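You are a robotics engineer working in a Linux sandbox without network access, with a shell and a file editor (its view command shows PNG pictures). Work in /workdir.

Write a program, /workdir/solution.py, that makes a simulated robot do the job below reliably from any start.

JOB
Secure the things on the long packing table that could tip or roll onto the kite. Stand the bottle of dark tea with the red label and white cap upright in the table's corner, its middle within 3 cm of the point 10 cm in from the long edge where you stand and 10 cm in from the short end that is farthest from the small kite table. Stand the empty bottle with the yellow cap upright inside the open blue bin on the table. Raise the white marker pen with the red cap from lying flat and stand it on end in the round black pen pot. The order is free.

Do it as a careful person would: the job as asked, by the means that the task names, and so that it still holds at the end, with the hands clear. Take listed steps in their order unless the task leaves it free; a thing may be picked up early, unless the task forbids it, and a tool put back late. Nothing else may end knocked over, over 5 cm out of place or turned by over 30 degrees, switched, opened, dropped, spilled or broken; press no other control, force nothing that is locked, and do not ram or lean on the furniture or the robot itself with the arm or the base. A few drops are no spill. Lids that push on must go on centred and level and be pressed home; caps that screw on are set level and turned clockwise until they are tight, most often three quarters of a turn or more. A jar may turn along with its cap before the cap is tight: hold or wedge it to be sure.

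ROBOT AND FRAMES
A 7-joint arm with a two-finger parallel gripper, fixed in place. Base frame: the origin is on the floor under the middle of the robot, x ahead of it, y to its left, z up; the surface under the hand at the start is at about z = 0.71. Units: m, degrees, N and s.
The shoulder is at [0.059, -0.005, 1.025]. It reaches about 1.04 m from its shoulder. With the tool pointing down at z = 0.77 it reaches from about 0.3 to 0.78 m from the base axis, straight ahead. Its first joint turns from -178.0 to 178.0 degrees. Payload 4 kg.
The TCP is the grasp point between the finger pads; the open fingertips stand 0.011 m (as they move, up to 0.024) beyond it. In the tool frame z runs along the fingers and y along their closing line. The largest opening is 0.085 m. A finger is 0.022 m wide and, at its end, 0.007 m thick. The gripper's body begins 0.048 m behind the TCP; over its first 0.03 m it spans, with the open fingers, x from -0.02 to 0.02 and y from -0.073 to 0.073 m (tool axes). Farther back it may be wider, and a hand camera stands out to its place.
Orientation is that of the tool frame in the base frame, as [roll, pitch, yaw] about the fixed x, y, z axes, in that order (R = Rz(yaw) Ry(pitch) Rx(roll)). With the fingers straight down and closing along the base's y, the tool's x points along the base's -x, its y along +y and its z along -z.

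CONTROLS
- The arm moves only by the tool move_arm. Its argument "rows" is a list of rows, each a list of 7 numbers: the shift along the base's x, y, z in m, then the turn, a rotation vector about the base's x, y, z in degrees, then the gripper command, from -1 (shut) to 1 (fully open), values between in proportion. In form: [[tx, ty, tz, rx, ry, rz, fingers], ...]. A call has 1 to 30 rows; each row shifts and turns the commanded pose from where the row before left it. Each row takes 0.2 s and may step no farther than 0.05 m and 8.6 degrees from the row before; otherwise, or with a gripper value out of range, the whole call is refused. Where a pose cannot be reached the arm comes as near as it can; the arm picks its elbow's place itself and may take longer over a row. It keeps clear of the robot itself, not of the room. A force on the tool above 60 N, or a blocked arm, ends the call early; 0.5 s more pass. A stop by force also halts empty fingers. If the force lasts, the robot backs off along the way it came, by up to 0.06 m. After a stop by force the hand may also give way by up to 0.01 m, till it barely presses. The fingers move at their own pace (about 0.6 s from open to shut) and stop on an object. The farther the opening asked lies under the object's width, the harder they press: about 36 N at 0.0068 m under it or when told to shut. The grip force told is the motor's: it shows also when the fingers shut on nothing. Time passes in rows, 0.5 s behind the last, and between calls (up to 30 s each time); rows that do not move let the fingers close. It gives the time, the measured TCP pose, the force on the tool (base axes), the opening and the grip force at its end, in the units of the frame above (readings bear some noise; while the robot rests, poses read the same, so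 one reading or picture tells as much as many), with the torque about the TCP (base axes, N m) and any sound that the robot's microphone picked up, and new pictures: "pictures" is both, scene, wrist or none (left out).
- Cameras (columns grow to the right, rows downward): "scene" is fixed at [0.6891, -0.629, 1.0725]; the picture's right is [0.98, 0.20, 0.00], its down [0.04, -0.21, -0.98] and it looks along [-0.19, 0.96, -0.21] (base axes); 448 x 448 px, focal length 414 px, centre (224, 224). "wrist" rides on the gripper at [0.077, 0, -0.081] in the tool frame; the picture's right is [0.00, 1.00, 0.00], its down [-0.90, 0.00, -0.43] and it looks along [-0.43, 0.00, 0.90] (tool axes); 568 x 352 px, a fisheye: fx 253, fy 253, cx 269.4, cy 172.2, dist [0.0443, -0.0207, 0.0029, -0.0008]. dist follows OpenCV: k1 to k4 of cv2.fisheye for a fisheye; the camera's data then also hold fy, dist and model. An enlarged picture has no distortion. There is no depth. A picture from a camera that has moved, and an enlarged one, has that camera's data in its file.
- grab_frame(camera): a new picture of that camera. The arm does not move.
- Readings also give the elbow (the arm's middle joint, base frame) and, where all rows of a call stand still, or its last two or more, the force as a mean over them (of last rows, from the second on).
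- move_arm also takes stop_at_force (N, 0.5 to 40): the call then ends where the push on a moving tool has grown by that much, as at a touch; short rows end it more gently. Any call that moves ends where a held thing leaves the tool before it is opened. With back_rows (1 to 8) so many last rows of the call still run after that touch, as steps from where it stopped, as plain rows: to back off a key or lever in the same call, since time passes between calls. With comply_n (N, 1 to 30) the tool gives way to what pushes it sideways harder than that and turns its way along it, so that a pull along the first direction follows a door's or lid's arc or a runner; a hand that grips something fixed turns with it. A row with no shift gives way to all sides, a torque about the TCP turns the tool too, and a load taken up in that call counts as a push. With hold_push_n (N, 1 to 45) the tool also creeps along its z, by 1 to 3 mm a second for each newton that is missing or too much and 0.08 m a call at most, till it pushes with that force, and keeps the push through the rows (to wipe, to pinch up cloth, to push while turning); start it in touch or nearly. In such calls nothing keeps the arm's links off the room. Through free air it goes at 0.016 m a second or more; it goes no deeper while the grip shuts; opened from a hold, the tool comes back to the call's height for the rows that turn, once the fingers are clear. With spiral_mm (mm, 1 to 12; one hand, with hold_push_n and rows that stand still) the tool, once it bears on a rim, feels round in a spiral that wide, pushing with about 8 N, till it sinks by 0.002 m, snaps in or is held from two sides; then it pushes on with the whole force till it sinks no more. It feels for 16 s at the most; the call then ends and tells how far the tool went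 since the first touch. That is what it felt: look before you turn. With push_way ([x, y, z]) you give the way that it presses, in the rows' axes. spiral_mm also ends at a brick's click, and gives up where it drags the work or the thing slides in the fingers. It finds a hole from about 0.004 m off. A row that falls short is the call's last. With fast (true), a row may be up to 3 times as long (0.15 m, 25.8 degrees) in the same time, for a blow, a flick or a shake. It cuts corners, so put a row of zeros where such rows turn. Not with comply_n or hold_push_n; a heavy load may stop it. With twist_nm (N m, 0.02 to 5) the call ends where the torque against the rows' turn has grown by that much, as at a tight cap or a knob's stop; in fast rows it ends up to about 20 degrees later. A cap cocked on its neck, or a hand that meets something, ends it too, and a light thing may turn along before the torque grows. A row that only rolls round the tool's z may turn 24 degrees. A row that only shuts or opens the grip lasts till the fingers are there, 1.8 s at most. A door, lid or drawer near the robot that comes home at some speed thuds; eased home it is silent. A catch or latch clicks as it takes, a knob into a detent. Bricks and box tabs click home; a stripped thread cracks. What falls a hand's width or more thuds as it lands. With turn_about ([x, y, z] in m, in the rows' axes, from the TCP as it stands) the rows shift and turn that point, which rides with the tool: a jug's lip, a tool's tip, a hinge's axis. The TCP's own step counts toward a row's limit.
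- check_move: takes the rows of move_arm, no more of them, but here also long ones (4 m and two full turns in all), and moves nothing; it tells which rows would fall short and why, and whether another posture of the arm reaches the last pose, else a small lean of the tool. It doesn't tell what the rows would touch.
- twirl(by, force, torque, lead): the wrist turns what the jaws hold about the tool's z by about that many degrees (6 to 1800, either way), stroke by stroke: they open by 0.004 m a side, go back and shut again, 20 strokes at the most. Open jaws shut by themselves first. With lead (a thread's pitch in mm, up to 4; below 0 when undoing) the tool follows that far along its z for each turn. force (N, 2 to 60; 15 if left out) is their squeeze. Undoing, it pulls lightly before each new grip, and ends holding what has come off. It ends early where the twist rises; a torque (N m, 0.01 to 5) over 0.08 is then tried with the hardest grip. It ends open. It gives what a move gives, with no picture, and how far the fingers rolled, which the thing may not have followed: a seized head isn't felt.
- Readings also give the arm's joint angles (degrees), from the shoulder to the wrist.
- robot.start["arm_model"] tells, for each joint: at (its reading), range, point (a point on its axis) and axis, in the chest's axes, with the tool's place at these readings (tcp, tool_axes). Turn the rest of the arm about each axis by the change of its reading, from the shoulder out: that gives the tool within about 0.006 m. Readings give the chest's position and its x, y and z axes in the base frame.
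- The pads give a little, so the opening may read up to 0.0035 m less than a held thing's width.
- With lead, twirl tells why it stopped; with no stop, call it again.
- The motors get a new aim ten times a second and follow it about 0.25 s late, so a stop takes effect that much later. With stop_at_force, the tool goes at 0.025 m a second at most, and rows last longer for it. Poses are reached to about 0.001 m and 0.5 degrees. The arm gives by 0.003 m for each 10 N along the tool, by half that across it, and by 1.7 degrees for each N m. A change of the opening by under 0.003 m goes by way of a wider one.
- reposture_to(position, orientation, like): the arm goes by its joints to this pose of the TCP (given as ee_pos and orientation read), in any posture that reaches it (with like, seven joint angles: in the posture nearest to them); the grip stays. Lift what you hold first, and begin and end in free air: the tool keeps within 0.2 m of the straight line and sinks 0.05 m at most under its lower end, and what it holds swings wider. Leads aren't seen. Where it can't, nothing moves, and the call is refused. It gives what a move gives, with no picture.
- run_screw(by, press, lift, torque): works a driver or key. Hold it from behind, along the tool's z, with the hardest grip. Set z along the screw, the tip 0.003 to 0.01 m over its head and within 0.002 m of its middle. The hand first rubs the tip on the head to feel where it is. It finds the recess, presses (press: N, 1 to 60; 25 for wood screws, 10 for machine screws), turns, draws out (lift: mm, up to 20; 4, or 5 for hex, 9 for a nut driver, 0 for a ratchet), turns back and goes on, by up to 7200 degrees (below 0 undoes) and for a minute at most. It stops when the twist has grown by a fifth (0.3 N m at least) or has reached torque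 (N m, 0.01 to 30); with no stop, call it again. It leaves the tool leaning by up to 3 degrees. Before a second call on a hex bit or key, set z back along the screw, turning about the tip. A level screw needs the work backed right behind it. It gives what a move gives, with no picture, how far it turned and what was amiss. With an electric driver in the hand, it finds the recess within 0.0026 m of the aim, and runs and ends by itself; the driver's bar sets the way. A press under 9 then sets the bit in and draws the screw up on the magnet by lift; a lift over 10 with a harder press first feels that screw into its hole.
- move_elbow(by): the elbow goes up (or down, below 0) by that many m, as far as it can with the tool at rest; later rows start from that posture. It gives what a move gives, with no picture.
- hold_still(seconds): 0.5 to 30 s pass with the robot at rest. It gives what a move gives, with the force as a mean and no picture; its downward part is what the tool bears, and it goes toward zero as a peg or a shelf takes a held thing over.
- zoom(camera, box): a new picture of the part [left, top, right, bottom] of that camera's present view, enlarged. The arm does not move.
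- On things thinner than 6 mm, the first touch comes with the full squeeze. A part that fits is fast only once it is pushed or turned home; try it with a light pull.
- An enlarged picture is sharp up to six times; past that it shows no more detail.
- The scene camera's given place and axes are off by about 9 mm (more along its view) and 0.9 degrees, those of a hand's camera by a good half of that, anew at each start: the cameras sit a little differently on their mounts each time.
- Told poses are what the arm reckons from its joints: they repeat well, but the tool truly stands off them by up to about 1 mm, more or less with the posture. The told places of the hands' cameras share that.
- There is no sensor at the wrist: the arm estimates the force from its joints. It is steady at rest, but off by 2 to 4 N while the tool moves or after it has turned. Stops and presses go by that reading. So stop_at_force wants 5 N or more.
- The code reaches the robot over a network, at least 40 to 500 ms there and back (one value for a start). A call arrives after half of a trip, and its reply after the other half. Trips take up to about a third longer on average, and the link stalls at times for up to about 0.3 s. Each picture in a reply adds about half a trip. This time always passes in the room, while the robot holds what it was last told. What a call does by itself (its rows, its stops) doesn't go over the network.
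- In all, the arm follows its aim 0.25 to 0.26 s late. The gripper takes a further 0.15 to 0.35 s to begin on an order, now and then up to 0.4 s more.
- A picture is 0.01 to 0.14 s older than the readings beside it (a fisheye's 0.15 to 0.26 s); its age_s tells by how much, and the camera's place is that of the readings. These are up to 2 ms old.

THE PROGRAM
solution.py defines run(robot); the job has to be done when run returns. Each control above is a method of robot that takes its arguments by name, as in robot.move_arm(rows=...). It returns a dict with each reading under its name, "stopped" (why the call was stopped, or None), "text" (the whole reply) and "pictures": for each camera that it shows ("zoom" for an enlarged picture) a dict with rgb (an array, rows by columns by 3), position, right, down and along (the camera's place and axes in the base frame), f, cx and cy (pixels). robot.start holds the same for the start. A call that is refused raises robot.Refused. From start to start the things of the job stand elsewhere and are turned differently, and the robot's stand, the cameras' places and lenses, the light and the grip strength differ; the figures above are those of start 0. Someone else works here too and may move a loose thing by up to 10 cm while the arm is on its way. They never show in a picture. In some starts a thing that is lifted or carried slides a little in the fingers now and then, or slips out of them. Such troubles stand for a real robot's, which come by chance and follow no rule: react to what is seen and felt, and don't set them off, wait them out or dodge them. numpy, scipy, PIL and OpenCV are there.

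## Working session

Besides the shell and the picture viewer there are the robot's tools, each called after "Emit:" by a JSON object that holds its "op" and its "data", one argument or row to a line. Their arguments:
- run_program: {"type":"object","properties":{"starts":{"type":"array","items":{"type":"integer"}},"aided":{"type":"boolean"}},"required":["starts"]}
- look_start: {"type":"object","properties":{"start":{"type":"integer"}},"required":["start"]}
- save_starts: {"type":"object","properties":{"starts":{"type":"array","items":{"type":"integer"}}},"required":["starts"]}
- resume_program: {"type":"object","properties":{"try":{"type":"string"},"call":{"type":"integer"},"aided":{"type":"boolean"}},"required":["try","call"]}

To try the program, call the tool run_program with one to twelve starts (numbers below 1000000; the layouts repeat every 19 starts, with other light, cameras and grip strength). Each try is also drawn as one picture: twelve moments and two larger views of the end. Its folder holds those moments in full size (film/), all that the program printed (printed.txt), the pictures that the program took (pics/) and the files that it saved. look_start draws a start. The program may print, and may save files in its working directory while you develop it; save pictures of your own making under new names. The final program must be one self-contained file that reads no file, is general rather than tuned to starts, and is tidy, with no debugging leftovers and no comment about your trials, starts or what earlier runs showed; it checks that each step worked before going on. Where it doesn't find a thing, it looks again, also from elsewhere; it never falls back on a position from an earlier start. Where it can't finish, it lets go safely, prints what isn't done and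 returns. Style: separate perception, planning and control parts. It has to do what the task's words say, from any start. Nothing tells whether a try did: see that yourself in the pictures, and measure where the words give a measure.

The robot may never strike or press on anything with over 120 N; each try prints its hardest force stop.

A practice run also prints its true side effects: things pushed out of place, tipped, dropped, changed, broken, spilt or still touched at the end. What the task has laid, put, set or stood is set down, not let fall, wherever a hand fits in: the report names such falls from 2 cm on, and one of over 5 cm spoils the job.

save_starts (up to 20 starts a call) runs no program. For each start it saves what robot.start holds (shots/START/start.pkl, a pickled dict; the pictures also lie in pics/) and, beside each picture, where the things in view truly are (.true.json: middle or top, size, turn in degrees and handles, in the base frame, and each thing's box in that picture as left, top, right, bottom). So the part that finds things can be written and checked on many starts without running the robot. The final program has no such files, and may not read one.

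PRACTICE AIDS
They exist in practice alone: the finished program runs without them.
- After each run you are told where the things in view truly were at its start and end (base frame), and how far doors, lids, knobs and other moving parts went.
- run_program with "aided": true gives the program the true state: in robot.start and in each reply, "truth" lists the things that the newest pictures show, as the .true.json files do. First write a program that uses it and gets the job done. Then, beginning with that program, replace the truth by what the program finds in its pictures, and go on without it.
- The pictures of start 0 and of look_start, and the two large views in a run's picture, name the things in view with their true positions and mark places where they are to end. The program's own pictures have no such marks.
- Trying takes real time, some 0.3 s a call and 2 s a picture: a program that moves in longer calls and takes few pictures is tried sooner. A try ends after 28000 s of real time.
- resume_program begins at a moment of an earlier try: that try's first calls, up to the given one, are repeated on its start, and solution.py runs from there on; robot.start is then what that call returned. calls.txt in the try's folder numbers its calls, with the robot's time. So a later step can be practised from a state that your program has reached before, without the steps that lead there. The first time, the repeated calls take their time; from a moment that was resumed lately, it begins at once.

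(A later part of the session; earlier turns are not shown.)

```bash
cd /workdir/dev && cat p4_job.py x_log.py
```

```text
# ======================================================================================
# The job
# ======================================================================================

class Job:
    """Surveys the table, secures the things one by one and surveys again until all of them hold."""
    ROUNDS, TRIES_PER_STEP = 14, 6
    SAFE_HEIGHT = NOMINAL_TABLE_Z + 0.45

    def __init__(self, robot):
        self.robot = robot
        self.arm = Arm(robot)
        self.mount = np.zeros(6)
        self.scene = None
        self.tries = dict.fromkeys(STEPS, 0)
        self.unsettled = set()  # bottles taken up and not yet set down by hand

    def work(self):
        """Do the job; returns the steps that are not done."""
        for _ in range(self.ROUNDS):
            try:
                self.survey()
                if self.scene is None or not self.pending():
                    break
                while self.pending():
                    self.secure(self.next_step())
            except Setback as setback:
                print(f"Looking again, since {setback}.")
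                self.withdraw()
        return [step for kind, step in STEPS.items() if self.scene is None or not self.scene.is_secured(kind)]

    def pending(self):
        return [kind for kind in STEPS
                if self.scene.knows(kind) and not self.is_done(kind) and self.tries[kind] < self.TRIES_PER_STEP]

    def is_done(self, kind):
        return self.scene.is_secured(kind) and kind not in self.unsettled

    def next_step(self):
        """Fallen bottles come first, and steps that keep failing last."""
        fewest = min(self.tries[kind] for kind in self.pending())
        kinds = [kind for kind in self.pending() if self.tries[kind] < fewest + 3]
        fallen = [kind for kind in kinds if kind in BOTTLES and not self.scene.things[kind].upright]
        return (fallen or plan_order(self.scene.table, self.scene.things, kinds))[0]

    def secure(self, kind):
        self.tries[kind] += 1
        if kind in CONTAINERS:
            self.inspect(CONTAINERS[kind])
        self.inspect(kind)
        if self.is_done(kind):
            return
        if kind == "pen":
            self.pot_pen()
        elif self.scene.things[kind].upright:
            self.move_bottle(kind)
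        else:
            self.right_bottle(kind)

    def withdraw(self):
        """Get the hand empty and clear of everything."""
        try:
            if self.arm.load is not None:
                self.arm.put_back()
            self.arm.rise(self.SAFE_HEIGHT)
        except Setback as setback:
            print(f"While drawing back, {setback}.")

    # ---- Looking ----

    def look(self, *subjects):
        """A new sight. Things other than the subjects and the load are checked for having been moved."""
        sight = Sight(self.arm.stand_still(1, pictures="wrist"), self.mount, self.arm.load)
        self.scene.notice_moves(sight, subjects + self.held_kinds())
        return sight

    def held_kinds(self):
        return () if self.arm.load is None else (self.arm.load.kind,)

    def go_to(self, pose, opening=FULL_OPENING):
        """Go through free air; empty fingers take the opening on the way."""
        arm = self.arm
        if arm.load is None:
            arm.aim_fingers(opening)
        else:
            opening = arm.opening
        path = plan_transit(self.scene.space(*self.held_kinds()), arm.pose, pose, opening, arm.load)
        arm.travel(path, speed=0.2 if arm.load is None else 0.14)

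    def look_at(self, point, distance, count, *subjects):
        """Close sights of a point, from as many directions."""
        sights = []
        for _ in range(count):
            pose = plan_view(self.scene.space(), point, distance, self.arm.pose, [point - s.eye for s in sights])
            if pose is not None:
                self.go_to(pose)
                sights.append(self.look(*subjects))
        return sights

    def tour(self, turn=0.0):
        """Visit the survey poses, yielding a reading with a picture at each."""
        first, *others = survey_poses(turn)
        self.arm.rise(self.SAFE_HEIGHT)
        self.arm.reposture(first)
        yield self.arm.stand_still(pictures="wrist")
        for pose in others:
            self.arm.travel(arcs([self.arm.pose, pose]))
            yield self.arm.stand_still(1, pictures="wrist")

    def first_survey(self):
        """Calibrate the camera and find the table, turning to other sides if need be."""
        for turn in (0.0, 8.0, -35.0, 40.0):
            readings, enlarged = [], []
            for reading in self.tour(turn):
                box = zoom_box(View(reading["pictures"]["wrist"], np.zeros(6)), survey_aim(turn), 0.25)
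                readings.append(reading)
                enlarged.append(View(self.robot.zoom(camera="wrist", box=box)["pictures"]["zoom"], np.zeros(6)))
            mount, table_z, agreeing = calibrate(enlarged)
            sights = [Sight(reading, mount) for reading in readings]
            table = find_table(sights, table_z)
            if table is not None and (agreeing >= 40 or turn != 0.0):
                self.mount, self.scene = mount, Scene(table)
                return sights
        print("The packing table was not found.")
        return None

    def survey(self):
        """Find all things anew."""
        sights = self.first_survey() if self.scene is None else [Sight(reading, self.mount) for reading in self.tour()]
        if sights is None:
            return
        scene, hints = self.scene, {}
        secured = [kind for kind in STEPS if scene.is_secured(kind)]
        before, scene.things = scene.things, {}
        for kind in NAMES:
            fit, thing = scene.find(kind, sights)
            if thing is not None:
                scene.things[kind] = thing
            if fit < scene.SURE or (kind in secured and not scene.is_secured(kind)):
                hints[kind] = [t.middle for t in (thing, before.get(kind), scene.things.get(CONTAINERS.get(kind))) if t]
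        for kind, points in hints.items():
            self.seek(kind, points + search_points(scene.table))

    def seek(self, kind, points):
        """Look for a thing from close by, at one point after the other."""
        for point in points:
            sights = self.look_at(point, 0.35, 2, kind)
            fit, thing = self.scene.find(kind, sights, point) if sights else (0.0, None)
            if fit > self.scene.SURE:
                self.scene.things[kind] = thing
                return
        self.scene.things.pop(kind, None)
        print(f"The {NAMES[kind]} was not found.")

    def confirm(self, kind, sights):
        """The thing as the sights show it."""
        if not sights or not self.scene.update(kind, sights):
            raise Setback(f"the {NAMES[kind]} was not seen where it was expected")
        return self.scene.things[kind]

    def inspect(self, kind):
        """Measure a thing's place from close above it."""
        for _ in range(3):
            old = self.scene.things[kind]
            stance = self.scene.stance(old)
            if kind in BOTTLES:
                point, distance, count = (old.head, 0.22, 1) if old.upright else (old.middle, 0.32, 2)
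            else:
                point, distance, count = old.middle, 0.4 if kind == "bin" else 0.31, 1 + (stance == "leaning")
            if apart(self.confirm(kind, self.look_at(point, distance, count, kind)).middle, old.middle) < 0.02:
                break

    # ---- Handling ----

    def take(self, grasp):
        """Grip a thing after a last look from just short of it. Returns the grasp as it was made."""
        if grasp is None:
            raise Setback("the hand found no room for a grasp")
        old = grasp.thing
        self.go_to(grasp.ready, grasp.opening)
        sight = self.look(old.kind)
        if old.upright or (old.kind == "pen" and self.scene.stance(old) == "lying" and in_view(sight, old)):
            new = self.confirm(old.kind, [sight])
            if max(apart(new.head, old.head), apart(new.foot, old.foot)) > 0.012:
                raise Setback(f"the {NAMES[old.kind]} is no longer where it was")
            grasp = grasp.adjusted(new)
        if self.arm.feel_toward(grasp.pose) > 0.006:
            self.arm.follow([grasp.ready], speed=0.06)
            raise Setback(f"the hand met something on its way to the {NAMES[old.kind]}")
        self.arm.grip(grasp.thing)
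        return grasp

    def lower(self, pose):
        """Lower the load until it bears. Returns whether that was at the height of the pose."""
        return -0.012 < self.arm.feel_toward(pose, beyond=0.015) < 0.025

    def leave_standing(self, kind):
        """Let go of the bottle and see that it stands."""
        foot = at_height(in_room(self.arm.load, self.arm.pose).foot, self.scene.table.z)
        self.arm.release()
        self.unsettled.discard(kind)
        self.scene.things[kind] = Thing(kind, foot, UP)
        self.confirm(kind, [self.look(kind)])

    def right_bottle(self, kind):
        plan = plan_righting(self.scene.space(kind), self.scene.table, self.scene.things[kind])
        if plan is None:
            raise Setback(f"the hand found no way to raise the {NAMES[kind]}")
        grasp, spot, turn = plan
        path = righting_path(self.take(grasp), spot, turn)
        self.arm.travel(path, speed=0.07, turn_speed=25.0)
        self.lower(path[-1].shifted(-0.005 * UP))
        self.leave_standing(kind)

    def move_bottle(self, kind):
        arm, scene = self.arm, self.scene
        grasp = self.take(plan_pick(scene.table, scene.things, kind)[1])
        twist = grasp.pose.heading - azimuth(grasp.thing.foot)
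        self.unsettled.add(kind)
        arm.travel([arm.pose.shifted(CARRY_GAP * UP)], speed=0.06)
        for _ in range(10):
            self.look()
            space, foot = scene.space(kind), in_room(arm.load, arm.pose).foot
            spot = plan_bottle_spot(space, scene.table, scene.things, kind)
            if spot is None:
                break
            if apart(foot, spot) < 0.006:
                hover = arm.pose
                if self.lower(standing_pose(arm.load, spot, azimuth(spot) + twist)):
                    self.leave_standing(kind)
                    return
                arm.travel([hover], speed=0.06)
                break
            line = plan_carry(space, scene.table, foot, spot)[1]
            leg = line if apart(foot, spot) < 0.35 else line[:len(line) // 2]
            path = [standing_pose(arm.load, point, azimuth(point) + twist) for point in leg]
            if any(posture(pose) is None for pose in path):
                break
            arm.travel(path, speed=0.12)
        raise Setback(f"the {NAMES[kind]} could not be brought down on its place")

    def pot_pen(self):
        arm, scene = self.arm, self.scene
        grasp = self.take(plan_pick(scene.table, scene.things, "pen")[1])
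        first_sight, first_load = self.look(), arm.load
        arm.travel([grasp.ready], speed=0.06)

        def pose_in_pot(sight):
            likeness, load = held_pen(first_sight, sight, first_load)
            if likeness > 0.75:
                arm.load = load
            spot = scene.things["pot"].foot + POT_FLOOR * UP
            pose = plan_stand(scene.space("pen", "pot"), arm.load, spot, arm.pose.twist)[1]
            if pose is None:
                raise Setback("the hand found no room at the pen pot")
            return pose

        down = pose_in_pot(first_sight)
        for _ in range(3):
            peek = plan_peek(scene.space("pen"), scene.table, arm.pose, down.shifted(PEN_HOVER * UP), arm.load)
            if peek is not None:
                self.go_to(peek)
                sight = self.look("pot")
                self.confirm("pot", [sight])
                down = pose_in_pot(sight)
            self.go_to(down.shifted(PEN_HOVER * UP))
            down = pose_in_pot(self.look("pot"))
            hover = down.shifted(PEN_HOVER * UP)
            self.go_to(hover)
            if self.lower(down) and self.still_there("pot"):
                scene.things["pen"] = in_room(arm.load, arm.pose)
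                arm.release()
                fit, pen = pen_in_pot(self.look_at(scene.things["pot"].head, 0.28, 2, "pen"), scene.things["pot"])
                if fit < scene.PLAUSIBLE:
                    raise Setback("the marker pen was not seen in the pot")
                scene.things["pen"] = pen
                return
            arm.travel([hover], speed=0.06)
        raise Setback("the marker pen did not go into the pot")

    def still_there(self, kind):
        """False if a new look shows that the thing has gone from its place."""
        sight, thing = self.look(kind), self.scene.things[kind]
        return not in_view(sight, thing) or refine([sight], thing, self.scene.stance(thing))[0] > self.scene.PLAUSIBLE


def run(robot):
    job = Job(robot)
    try:
        undone = job.work()
    finally:
        job.withdraw()
    for step in undone:
        print(f"Not done: {step}.")
    if not undone:
        print("Both bottles and the pen stand in their places.")


class _Logged:
    def __init__(s, robot):
        s._r=robot; s.start=robot.start; s.Refused=robot.Refused; s.log=[('start','start',{},robot.start)]; s.t=0
    def __getattr__(s,name):
        f=getattr(s._r,name)
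        def call(**kw):
            import sys
            fr=sys._getframe(1); names=[]
            while fr:
                n=fr.f_code.co_name
                if n not in('_call','follow','stand_still','run','work','secure','traced','call') and n[0]!='<' and fr.f_code.co_filename==call.__code__.co_filename: names.append(n)
                fr=fr.f_back
            tag='.'.join(names[::-1])
            if 'SABOTAGE' in globals(): kw=SABOTAGE(s,tag,name,kw)
            r=f(**kw); s.log.append((tag,name,kw,r)); s.t=r.get('time',s.t)
            if name!='zoom' and (r['stopped'] or r.get('heard')): print('   [call',len(s.log)-1,tag,'t',r.get('time'),(r['stopped'] or '')[:45],r.get('heard',''),r['ee_pos'],r['gripper_width'],r['force'],']')
            return r
        return call

def _fmt(x):
    if isinstance(x,Thing): return f'{x.kind}@{np.round(x.middle,3).tolist()}'+('' if x.upright else f'/b{bearing(x.axis):.0f}e{x.elevation:.0f}')
    if isinstance(x,Pose): return f'P{np.round(x.at,3).tolist()}/t{x.twist:.0f}l{x.lean:.0f}r{x.roll:.0f}'
    if isinstance(x,Grasp): return 'G'+_fmt(x.pose)
    if isinstance(x,Table): return f'T{np.round(x.corner_spot,3).tolist()}'
    if isinstance(x,(float,np.floating)): return f'{x:.3f}'
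    if isinstance(x,np.ndarray): return str(np.round(x,4).tolist())
    if isinstance(x,(tuple,list)): return '('+' '.join(_fmt(y) for y in x)+')'
    return str(x) if isinstance(x,(str,int,bool,np.bool_,type(None))) else ''

def run(robot, _job=run):
    import pickle,io,contextlib,traceback,sys
    L=_Logged(robot); G=globals()
    def trace(owner,name,only=None):
        f=G[name] if owner is None else getattr(owner,name)
        def traced(*a,**k):
            r=f(*a,**k); c=sys._getframe(1).f_code.co_name
            if only is None or c in only: print(f'{len(L.log)-1} t{L.t:.0f} {c}>{name}',*[x for x in a if isinstance(x,str)],_fmt(r))
            return r
        if owner is None: G[name]=traced
        else: setattr(owner,name,traced)
    if not G.get('_traced'):
        G['_traced']=1
    for n in('calibrate','find_table','plan_order','plan_peek','held_pen','plan_righting'): trace(None,n)
    trace(None,'plan_pick',('move_bottle','pot_pen')); trace(None,'plan_stand',('pose_in_pot',)); trace(None,'refine',('update','still_there')); trace(None,'search',('notice_moves',)); trace(None,'pen_in_pot',('pot_pen','leave_in_pot'))
    trace(Scene,'find'); trace(Arm,'feel_toward'); trace(Job,'confirm')
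    buf=io.StringIO()
    try:
        with contextlib.redirect_stdout(buf): _job(L)
    except Exception:
        buf.write(traceback.format_exc()); print(traceback.format_exc()[-400:])
    finally:
        pickle.dump(L.log,open('log.pkl','wb')); open('out.txt','w').write(buf.getvalue())
        print('\n'.join(l[:110] for l in buf.getvalue().splitlines() if l[:1].isupper()))
```

```bash
cd /workdir/dev && cat p2_plan.py
```

```text
# ======================================================================================
# Planning
# ======================================================================================

def fingertip_reach(opening):
    """How far the fingertips stand beyond the TCP; the linkage pushes them out as they shut."""
    return float(np.sqrt(0.0571 ** 2 - (opening / 2 - 0.0053) ** 2)) - 0.0323


def posture(pose):
    """Approximate joint angles, elbow and wrist of the elbow-up posture; None if out of reach."""
    axes = pose.axes
    wrist = pose.at - WRIST_TO_TCP * axes[:, 2]
    span = np.linalg.norm(wrist - SHOULDER)
    if not 0.28 < span < UPPER_ARM + FOREARM - 0.005 or apart(wrist, SHOULDER) < 0.17:
        return None
    outward = level(azimuth(wrist))
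    sideways = np.cross(UP, outward)
    bend = np.arccos((span ** 2 - UPPER_ARM ** 2 - FOREARM ** 2) / (2 * UPPER_ARM * FOREARM))
    pitch = np.arccos((wrist - SHOULDER)[2] / span) - np.arctan2(FOREARM * np.sin(bend), UPPER_ARM + FOREARM * np.cos(bend))
    elbow = SHOULDER + UPPER_ARM * (np.sin(pitch) * outward + np.cos(pitch) * UP)
    forearm = unit(wrist - elbow)
    hinge = np.cross(forearm, axes[:, 2])
    joints = [azimuth(wrist), np.degrees(pitch), 0.0, np.degrees(bend),
              np.degrees(np.arctan2(np.cross(hinge, sideways) @ forearm, hinge @ sideways)),
              angle_between(forearm, axes[:, 2]),
              np.degrees(np.arctan2(hinge @ axes[:, 0], -hinge @ axes[:, 1]))]
    return np.array(joints), elbow, wrist


def strain(pose):
    """0 for a comfortable pose, growing toward the joints' ends, infinite beyond them."""
    found = posture(pose)
    if found is None:
        return np.inf
    q = np.abs(found[0])
    room = np.array([q[3] - 12, 140 - q[3], 150 - q[4], q[5] - 12, 113 - q[5], 165 - q[6]])
    return np.inf if room.min() < 0 else float(np.sum(np.clip(1 - room / 25, 0, None) ** 2))


def hand_boxes(opening):
    """Boxes (middles, half sizes) that enclose the hand, in the tool frame."""
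    tip, side = fingertip_reach(opening), opening / 2
    knuckle = 0.055 + 0.018 * opening / FULL_OPENING
    spans = np.array([
        [(-0.011, 0.011), (-side - 0.012, side + 0.012), (tip - 0.04, tip)],
        [(-0.02, 0.02), (-side - 0.03, side + 0.03), (-0.05, tip - 0.038)],
        [(-0.02, 0.02), (-knuckle, knuckle), (-0.10, -0.045)],
        [(-0.045, 0.045), (-0.045, 0.045), (-0.26, -0.078)],
        [(-0.062, 0.0), (-0.03, 0.03), (-0.135, -0.078)],
        [(0.0, 0.102), (-0.018, 0.018), (-0.125, -0.073)],
        [(0.0, 0.085), (-0.048, 0.048), (-0.175, -0.135)]])
    return spans.mean(axis=2), np.diff(spans, axis=2)[..., 0] / 2


def distance_to_segment(points, a, b):
    share = np.clip((points - a) @ (b - a) / ((b - a) @ (b - a)), 0, 1)
    return np.linalg.norm(points - a - share[:, None] * (b - a), axis=1)


class Space:
    """Clearances between the arm and the table with the given things on it."""
    CORNERS = np.array(list(itertools.product((-1, 1), repeat=3)))

    def __init__(self, table_z, things):
        self.table_z = table_z
        self.points = np.concatenate([t.surface() for t in things] + [np.zeros((1, 3))])

    def clearance(self, pose, opening=FULL_OPENING, load=None):
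        """Least gap of hand and forearm; fingers may near the table. A load (in the tool frame) needs half as much."""
        found = posture(pose)
        if found is None:
            return -1.0
        _, elbow, wrist = found
        swivels = Rotation.from_rotvec(np.outer([-65, 0, 65], unit(wrist - SHOULDER)), degrees=True)
        axes = pose.axes
        middles, halves = hand_boxes(opening)
        local = (self.points - pose.at) @ axes
        outside = np.clip(np.abs(local[:, None] - middles) - halves, 0, None)
        corners = middles[2:, None] + halves[2:, None] * self.CORNERS
        gaps = [np.sqrt((outside ** 2).sum(axis=2).min()),
                min(distance_to_segment(self.points, wrist + e, wrist).min() for e in swivels.apply(elbow - wrist)) - 0.055,
                (corners @ axes[2]).min() + pose.at[2] - self.table_z,
                wrist[2] - 0.07 - self.table_z]
        if load is not None:
            gaps.append(2 * (distance_to_segment(local, load.foot, load.head).min() - OUTLINES[load.kind][0][1]))
        return float(min(gaps))

    def room_at(self, spot):
        """The gap round a bottle that stands on the spot."""
        return float(np.linalg.norm(self.points[:, :2] - spot[:2], axis=1).min()) - BOTTLE_RADIUS


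def blend(a, b, share, arc=False):
    """The pose part of the way from a to b, on a straight line or an arc round the shoulder."""
    def mix(u, v):
        return u + share * (v - u)
    at = mix(a.at, b.at)
    if arc:
        reach = mix(apart(a.at, SHOULDER), apart(b.at, SHOULDER))
        at = at_height(SHOULDER + reach * level(mix(azimuth(a.at), azimuth(b.at))), at[2])
    return Pose(at, azimuth(at) + mix(a.twist, b.twist), mix(a.lean, b.lean), mix(a.roll, b.roll))


def arcs(poses):
    """Closely spaced poses along arcs through the given ones, without the first."""
    path = []
    for a, b in zip(poses, poses[1:]):
        turn = max(abs(a.twist - b.twist), abs(a.lean - b.lean))
        count = int(max(np.linalg.norm(a.at - b.at) / 0.025, turn / 8)) + 1
        path += [blend(a, b, (i + 1) / count, arc=True) for i in range(count)]
    return path


def raised(pose, z):
    """The pose taken up to a height and drawn in as far as the arm's reach demands."""
    high = replace(pose, at=at_height(pose.at, max(z, pose.at[2])))
    options = [high.shifted(-back * level(azimuth(pose.at))) for back in np.arange(0, 0.25, 0.015)]
    return next((p for p in options if strain(p) < 0.6), min(options, key=strain))


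def plan_transit(space, start, goal, opening=FULL_OPENING, load=None):
    """A path through free air: direct where that is clear, else over the top of everything."""
    top = space.table_z + BOTTLE_HEIGHT + 0.08 + (0.0 if load is None else 0.6 * load.length)

    def ways_up(pose):
        over = raised(pose, top)
        easy = Pose(at_height(SHOULDER + 0.5 * level(azimuth(pose.at)), top), pose.heading)
        nudged, lifted, even = (raised(pose, z) for z in (pose.at[2] + 0.025, pose.at[2] + 0.08, max(start.at[2], goal.at[2])))
        return [], [nudged], [lifted], [even], [over], [easy], [over, easy], [lifted, easy]

    routes = [up + down[::-1] for up, down in itertools.product(ways_up(start), ways_up(goal))]
    paths = sorted((arcs([start, *vias, goal]) for vias in routes), key=len)
    wanted = min(0.05 if load is None else 0.03, *(space.clearance(p, opening, load) - 0.004 for p in (start, goal)))
    best, best_gap = None, 0.004
    for path in paths:
        if any(np.isinf(strain(p)) for p in path[2:]):
            continue
        gap = np.inf
        for pose in path:
            gap = min(gap, space.clearance(pose, opening, load))
            if gap <= best_gap < wanted:
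                break
        if gap >= wanted:
            return path
        if gap > best_gap:
            best, best_gap = path, gap
    return best


def crowding(gap):
    """Cost of passing things at the given gap."""
    return np.inf if gap < 0.005 else 4 * max(0.0, 1 - gap / 0.045) ** 2


def survey_poses(turn):
    """Poses that show the table within reach from different sides, heights and turns of the hand."""
    stations = ((35, 0.47, 0.54, 0, 25), (8, 0.56, 0.49, 55, 25), (36, 0.6, 0.39, 100, 5), (70, 0.52, 0.49, -55, 18))
    return [Pose(at_height(SHOULDER + reach * level(side + turn), NOMINAL_TABLE_Z + height), side + turn + twist, lean)
            for side, reach, height, twist, lean in stations]


def survey_aim(turn):
    """The point of the table that all survey poses show."""
    return at_height(SHOULDER + 0.69 * level(38.0 + turn), NOMINAL_TABLE_Z)


def search_points(table):
    """Points that cover the part of the table within reach."""
    points = [table.corner + a * table.along + b * table.inward for a in np.arange(0.15, 1.2, 0.28) for b in (0.14, 0.42)]
    return [point for point in points if apart(point, SHOULDER) < 0.95]


def plan_view(space, target, distance, near, avoid=()):
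    """A pose from which the camera sees the target from above, clear of the fingers."""
    options = []
    for twist, lean, extra in itertools.product(range(-120, 121, 30), range(-10, 51, 10), (0.0, 0.06, 0.12)):
        pose = Pose(target, azimuth(target) + twist, lean)
        sight = pose.axes @ unit(np.array([-0.25, 0.0, 1.0]))
        pose = pose.shifted(-(distance + extra) * sight - pose.axes @ CAMERA_IN_TOOL)
        cost = strain(pose) + (angle_between(sight, -UP) / 20) ** 2 + abs(pose.twist - near.twist) / 200 + 8 * extra
        cost += sum(5 * max(0.0, 1 - angle_between(sight, other) / 25) for other in avoid)
        options.append((cost, pose))
    options.sort(key=lambda option: option[0])
    return next((p for cost, p in options if np.isfinite(cost) and space.clearance(p) > 0.04), None)


def cheapest(options):
    """The (cost, plan) of least cost; the plan is None if none is feasible."""
    return min((option for option in options if np.isfinite(option[0])), key=lambda option: option[0], default=(np.inf, None))


@dataclass(frozen=True)
class Grasp:
    """Where to shut the fingers on a thing, where to wait just short of that, and the opening on the way in."""
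    thing: Thing
    pose: Pose
    ready: Pose
    opening: float

    def adjusted(self, thing):
        """The same grasp for a slightly different place of the thing."""
        turn = 0.0 if thing.upright else wrap(bearing(thing.axis) - bearing(self.thing.axis))

        def along(pose):
            offset = Rotation.from_euler("z", turn, degrees=True).apply(pose.at - self.thing.head)
            return replace(pose, at=thing.head + offset, heading=pose.heading + turn)
        return Grasp(thing, along(self.pose), along(self.ready), self.opening)


def cap_pose(bottle, heading, lean):
    """The tool pose in which the pads cover the bottle's cap."""
    pose = Pose(bottle.head - CAP_HEIGHT / 2 * bottle.axis, heading, lean)
    return pose.advanced(-0.008)


def plan_cap_grasp(space, bottle, spot, lift):
    """(cost, grasp): hold an upright bottle by its cap, in a way that also serves at the spot where it goes."""
    opening, best = 0.07, (np.inf, None)
    for twist, lean in itertools.product(range(-90, 91, 15), range(0, 56, 5)):
        pose = cap_pose(bottle, azimuth(bottle.foot) + twist, lean)
        down = cap_pose(replace(bottle, foot=spot), azimuth(spot) + twist, lean)
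        ready = pose.advanced(-BACK_OFF)
        cost = abs(twist) / 90 + lean / 40
        cost += max(strain(p) for p in (pose, ready, pose.shifted(lift * UP), down, down.shifted(lift * UP)))
        if cost < best[0]:
            cost += crowding(min(space.clearance(p, opening) for p in (pose, ready, down)))
            best = cheapest([best, (cost, Grasp(bottle, pose, ready, opening))])
    return best


def standing_pose(load, spot, heading):
    """The tool pose with the given heading in which the load stands upright on the spot."""
    x, y, z = load.axis
    pose = Pose(spot, heading, np.degrees(np.arctan2(x, -z)), -np.degrees(np.arcsin(y)))
    return pose.shifted(-pose.axes @ load.foot)


def plan_carry(space, table, start, goal):
    """(risk, places) for a bottle's foot from start to goal: low above the table, round things or else over them."""
    tops = cKDTree(space.points[:, :2])
    room = [max(space.room_at(end) - 0.003, 0.002) for end in (start, goal)]
    direct = goal - start
    side = np.cross(UP, level(bearing(direct)))
    options = []
    for share, offset in itertools.product((0.1, 0.3, 0.5, 0.7, 0.9), np.arange(-0.3, 0.31, 0.03)):
        via = start + share * direct + offset * side
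        legs = [np.linspace(a, b, int(apart(a, b) / 0.01) + 2) for a, b in ((start, via), (via, goal))]
        line = np.concatenate([legs[0], legs[1][1:]])
        steps = np.r_[0, np.linalg.norm(np.diff(line[:, :2], axis=0), axis=1)]
        gone = np.cumsum(steps)
        reach = BOTTLE_RADIUS + np.minimum(0.025, np.minimum(room[0] + gone / 3, room[1] + (gone[-1] - gone) / 3))
        heights = np.array([space.points[i, 2].max(initial=table.z) for i in tops.query_ball_point(line[:, :2], reach)])
        heights = np.r_[max(heights[0] + CARRY_GAP, start[2]), heights[1:] + CARRY_GAP]
        heights = np.minimum(np.maximum.accumulate(heights), np.maximum.accumulate(heights[::-1])[::-1])
        line[:, 2] = (heights - 3 * np.clip(np.abs(gone[:, None] - gone) - 0.01, 0, None)).max(axis=1)
        radius = np.linalg.norm(line[:, :2] - SHOULDER[:2], axis=1)
        risk = ((line[:, 2] - table.z) / CARRY_GAP) ** 2 + 200 * np.clip(0.09 - table.margin(line), 0, None)
        risk += 40 * np.clip(reach + 0.03 - tops.query(line[:, :2])[0], 0, None)
        risk += 1000 * np.clip(radius - max(radius[0], radius[-1], 0.65), 0, None)
        options.append((float(risk @ steps), line))
    return cheapest(options)


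def plan_bottle_spot(space, table, things, kind):
    """Where the bottle is to stand; None while something is in the way."""
    if kind == "empty":
        middle = things["bin"].foot + BIN_FLOOR * UP
        spots = [middle + shift * things["bin"].axis for shift in (0.0, -0.025, 0.025, -0.05, 0.05)]
    else:
        middle = table.corner_spot
        spots = [middle, *circle(middle, UP, 0.007, 12), *circle(middle, UP, 0.014, 12)]
    return cheapest((apart(spot, middle) - 2 * min(space.room_at(spot), 0.018), spot)
                    for spot in spots if space.room_at(spot) > 0.005)[1]


def plan_stand(space, load, spot, twist):
    """(cost, pose) of the best way to lower the held pen upright on the spot and to draw back."""
    best = (np.inf, None)
    for turn in range(-165, 166, 15):
        pose = standing_pose(load, spot, azimuth(spot) + turn)
        poses = (pose, pose.shifted(PEN_HOVER / 2 * UP), pose.shifted(PEN_HOVER * UP), pose.advanced(-BACK_OFF))
        cost = max(strain(p) for p in poses) + abs(pose.twist - twist) / 150
        if cost < best[0]:
            cost += crowding(min(space.clearance(p, PEN_OPENING) for p in poses) - 0.005)
            best = cheapest([best, (cost, pose)])
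    return best


def pen_poses(held, table_z, way, slant, roll):
    """(grip pose, ready pose) near the head of a pen; the camera is over its free end for way 1."""
    grip = held.head - PEN_GRIP * held.axis
    pose = Pose(grip, bearing(-way * held.axis), way * (slant - held.elevation), roll)
    axes = pose.axes
    tip = np.array([-0.011 * np.clip(pose.lean / 40, -1, 1), 0.0, fingertip_reach(2 * PEN_RADIUS)])
    corner_drop = abs(axes[2, 0]) * (0.011 - abs(tip[0])) + abs(axes[2, 1]) * (PEN_RADIUS + 0.007)
    sink = min(grip[2] - table_z, 0.015) - 0.0015 - corner_drop
    plunge = replace(pose, lean=0.0).axes[:, 2]
    pose = pose.shifted(plunge * sink / -plunge[2] - axes @ tip)
    return pose, pose.shifted(-0.045 * plunge)


def plan_pen_grasp(space, space_at_pot, pen, spot):
    """(cost, grasp): hold the pen near one end with the hand aslant, so that it can be turned upright.
    Where the hand can't line up with the pen, it comes in askew and the shutting fingers swing the pen round."""
    best = (np.inf, None)
    for skew, way, slant, ended in itertools.product((0, -20, 20, -40, 40), (1, -1), (40, 30, 50, 20, 10, 0), (pen, pen.reversed)):
        axis = Rotation.from_euler("z", skew, degrees=True).apply(ended.axis)
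        held = Thing("pen", ended.head - PEN_GRIP * ended.axis - (PEN_LENGTH - PEN_GRIP) * axis, axis)
        stand_cost = None
        for roll in (0, -5, 5, -10, 10, -15, 15) if skew == 0 else (0,):
            cost = (roll / 10) ** 2 + abs(skew) / 10 + abs(slant - 40) / 40 + 0.5 * (way < 0) + 0.1 * (ended is not pen)
            cost += abs(roll * held.elevation) / 20
            if cost >= best[0]:
                continue
            poses = pen_poses(held, space.table_z, way, slant, roll)
            cost += max(strain(p) for p in poses)
            if cost >= best[0]:
                continue
            opening = (PEN_OPENING if abs(roll) < 8 else 0.032) + 0.0005 * abs(skew)
            load = in_tool(held, poses[0])
            cost += crowding(min(space.clearance(p, opening, load if skew else None) for p in poses)) / 2
            if cost >= best[0]:
                continue
            if stand_cost is None:
                stand_cost = plan_stand(space_at_pot, load, spot, poses[0].twist)[0]
            best = cheapest([best, (cost + stand_cost, Grasp(pen, *poses, opening))])
    return best


def plan_peek(space, table, start, hover, load):
    """A pose beside the pot, on the way to hovering over it, from which the held pen doesn't hide it."""
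    options = []
    for side, lean, rise in itertools.product((-0.07, 0.07), (-20, -10, 0), (0.0, 0.06, 0.12)):
        pose = replace(hover, lean=lean, roll=0.0).shifted(side * level(hover.heading + 90.0) + rise * UP)
        cost = strain(pose) + crowding(space.clearance(pose, 2 * PEN_RADIUS, load) - 0.01) + abs(lean - hover.lean) / 100
        cost += 3 * apart(pose.at, start.at) + 8 * rise + 30 * max(0.0, 0.12 - table.margin(in_room(load, pose).middle))
        options.append((cost, pose))
    return cheapest(options)[1]


def righting_path(grasp, spot, turn):
    """Poses that raise a fallen bottle about the edge of its foot and bring it to stand on the spot."""
    bottle, path = grasp.thing, []
    load = in_tool(bottle, grasp.pose)
    final_lean = standing_pose(load, spot, 0.0).lean
    ground = bottle.foot - BOTTLE_RADIUS * np.cos(np.radians(bottle.elevation)) * UP
    for share in np.linspace(0, 1, 16)[1:]:
        rise = min(1.0, 1.3 * share)
        elevation = np.radians(bottle.elevation + rise * (90 - bottle.elevation))
        foot = ground + share ** 2 * (spot - ground) + (BOTTLE_RADIUS * np.cos(elevation) + 0.005 * rise) * UP
        pose = Pose(foot, grasp.pose.heading + turn * share ** 2, grasp.pose.lean + rise * (final_lean - grasp.pose.lean))
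        path.append(pose.shifted(-pose.axes @ load.foot))
    return path


def plan_righting(space, table, bottle):
    """(grasp, spot, turn) by which a fallen or leaning bottle is stood up near its foot."""
    ground = at_height(bottle.foot, table.z + BIN_FLOOR / 2)
    spots = [ground, *(spot for radius in (0.02, 0.04, 0.07, 0.12) for spot in circle(ground, UP, radius, 12))]
    spots.sort(key=lambda s: apart(s, ground) - 3 * min(space.room_at(s), 0.02) - 3 * min(table.margin(s), 0.07))
    opening, best = 0.06, (np.inf, None)
    for spot, way, slant, turn in itertools.product(spots[:3], (1, -1), range(0, 91, 10), range(-180, 181, 30)):
        pose = cap_pose(bottle, bearing(-way * bottle.axis), way * (slant - bottle.elevation))
        cost = strain(pose) + abs(turn) / 120 + abs(slant - 45 - bottle.elevation / 2) / 40
        if cost >= best[0]:
            continue
        grasp = Grasp(bottle, pose, pose.advanced(-BACK_OFF), opening)
        path = righting_path(grasp, spot, turn)
        path = [grasp.ready, pose, *path, path[-1].advanced(-BACK_OFF)]
        cost += max(strain(p) for p in path)
        if cost < best[0] and np.abs(np.diff([p.twist for p in path])).max() < 90:
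            cost += crowding(min(space.clearance(p, opening) for p in path))
            load = in_tool(bottle, pose)
            scrapes = np.clip([0.01 - space.clearance(p, opening, load) for p in path[1:-1]], 0, None)
            best = cheapest([best, (cost + 50 * scrapes.sum(), (grasp, spot, turn))])
    return best[1]


def space_without(table, things, *kinds):
    return Space(table.z, [thing for kind, thing in things.items() if kind not in kinds])


def plan_pick(table, things, kind):
    """(cost, grasp, the thing at its goal) for one step of the job."""
    thing, space = things[kind], space_without(table, things, kind)
    if kind == "pen":
        spot = things["pot"].foot + POT_FLOOR * UP
        return *plan_pen_grasp(space, space_without(table, things, "pen", "pot"), thing, spot), Thing(kind, spot, UP)
    spot = plan_bottle_spot(space, table, things, kind)
    if spot is None:
        return np.inf, None, thing
    foot = at_height(thing.foot, table.z)
    risk, line = plan_carry(space, table, foot, spot)
    cost, grasp = plan_cap_grasp(space, Thing(kind, foot, UP), spot, line[:, 2].max() - table.z)
    return cost + risk / 3, grasp, Thing(kind, spot, UP)


def plan_order(table, things, kinds):
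    """The order of the steps in which the things are least in each other's way."""
    goals = {kind: plan_pick(table, things, kind)[2] for kind in kinds}

    @functools.cache
    def cost(kind, done):
        return min(plan_pick(table, {**things, **{k: goals[k] for k in done}}, kind)[0], 100.0 - 10 * len(done))

    return min(itertools.permutations(kinds), key=lambda order: sum(cost(k, frozenset(order[:i])) for i, k in enumerate(order)))
```

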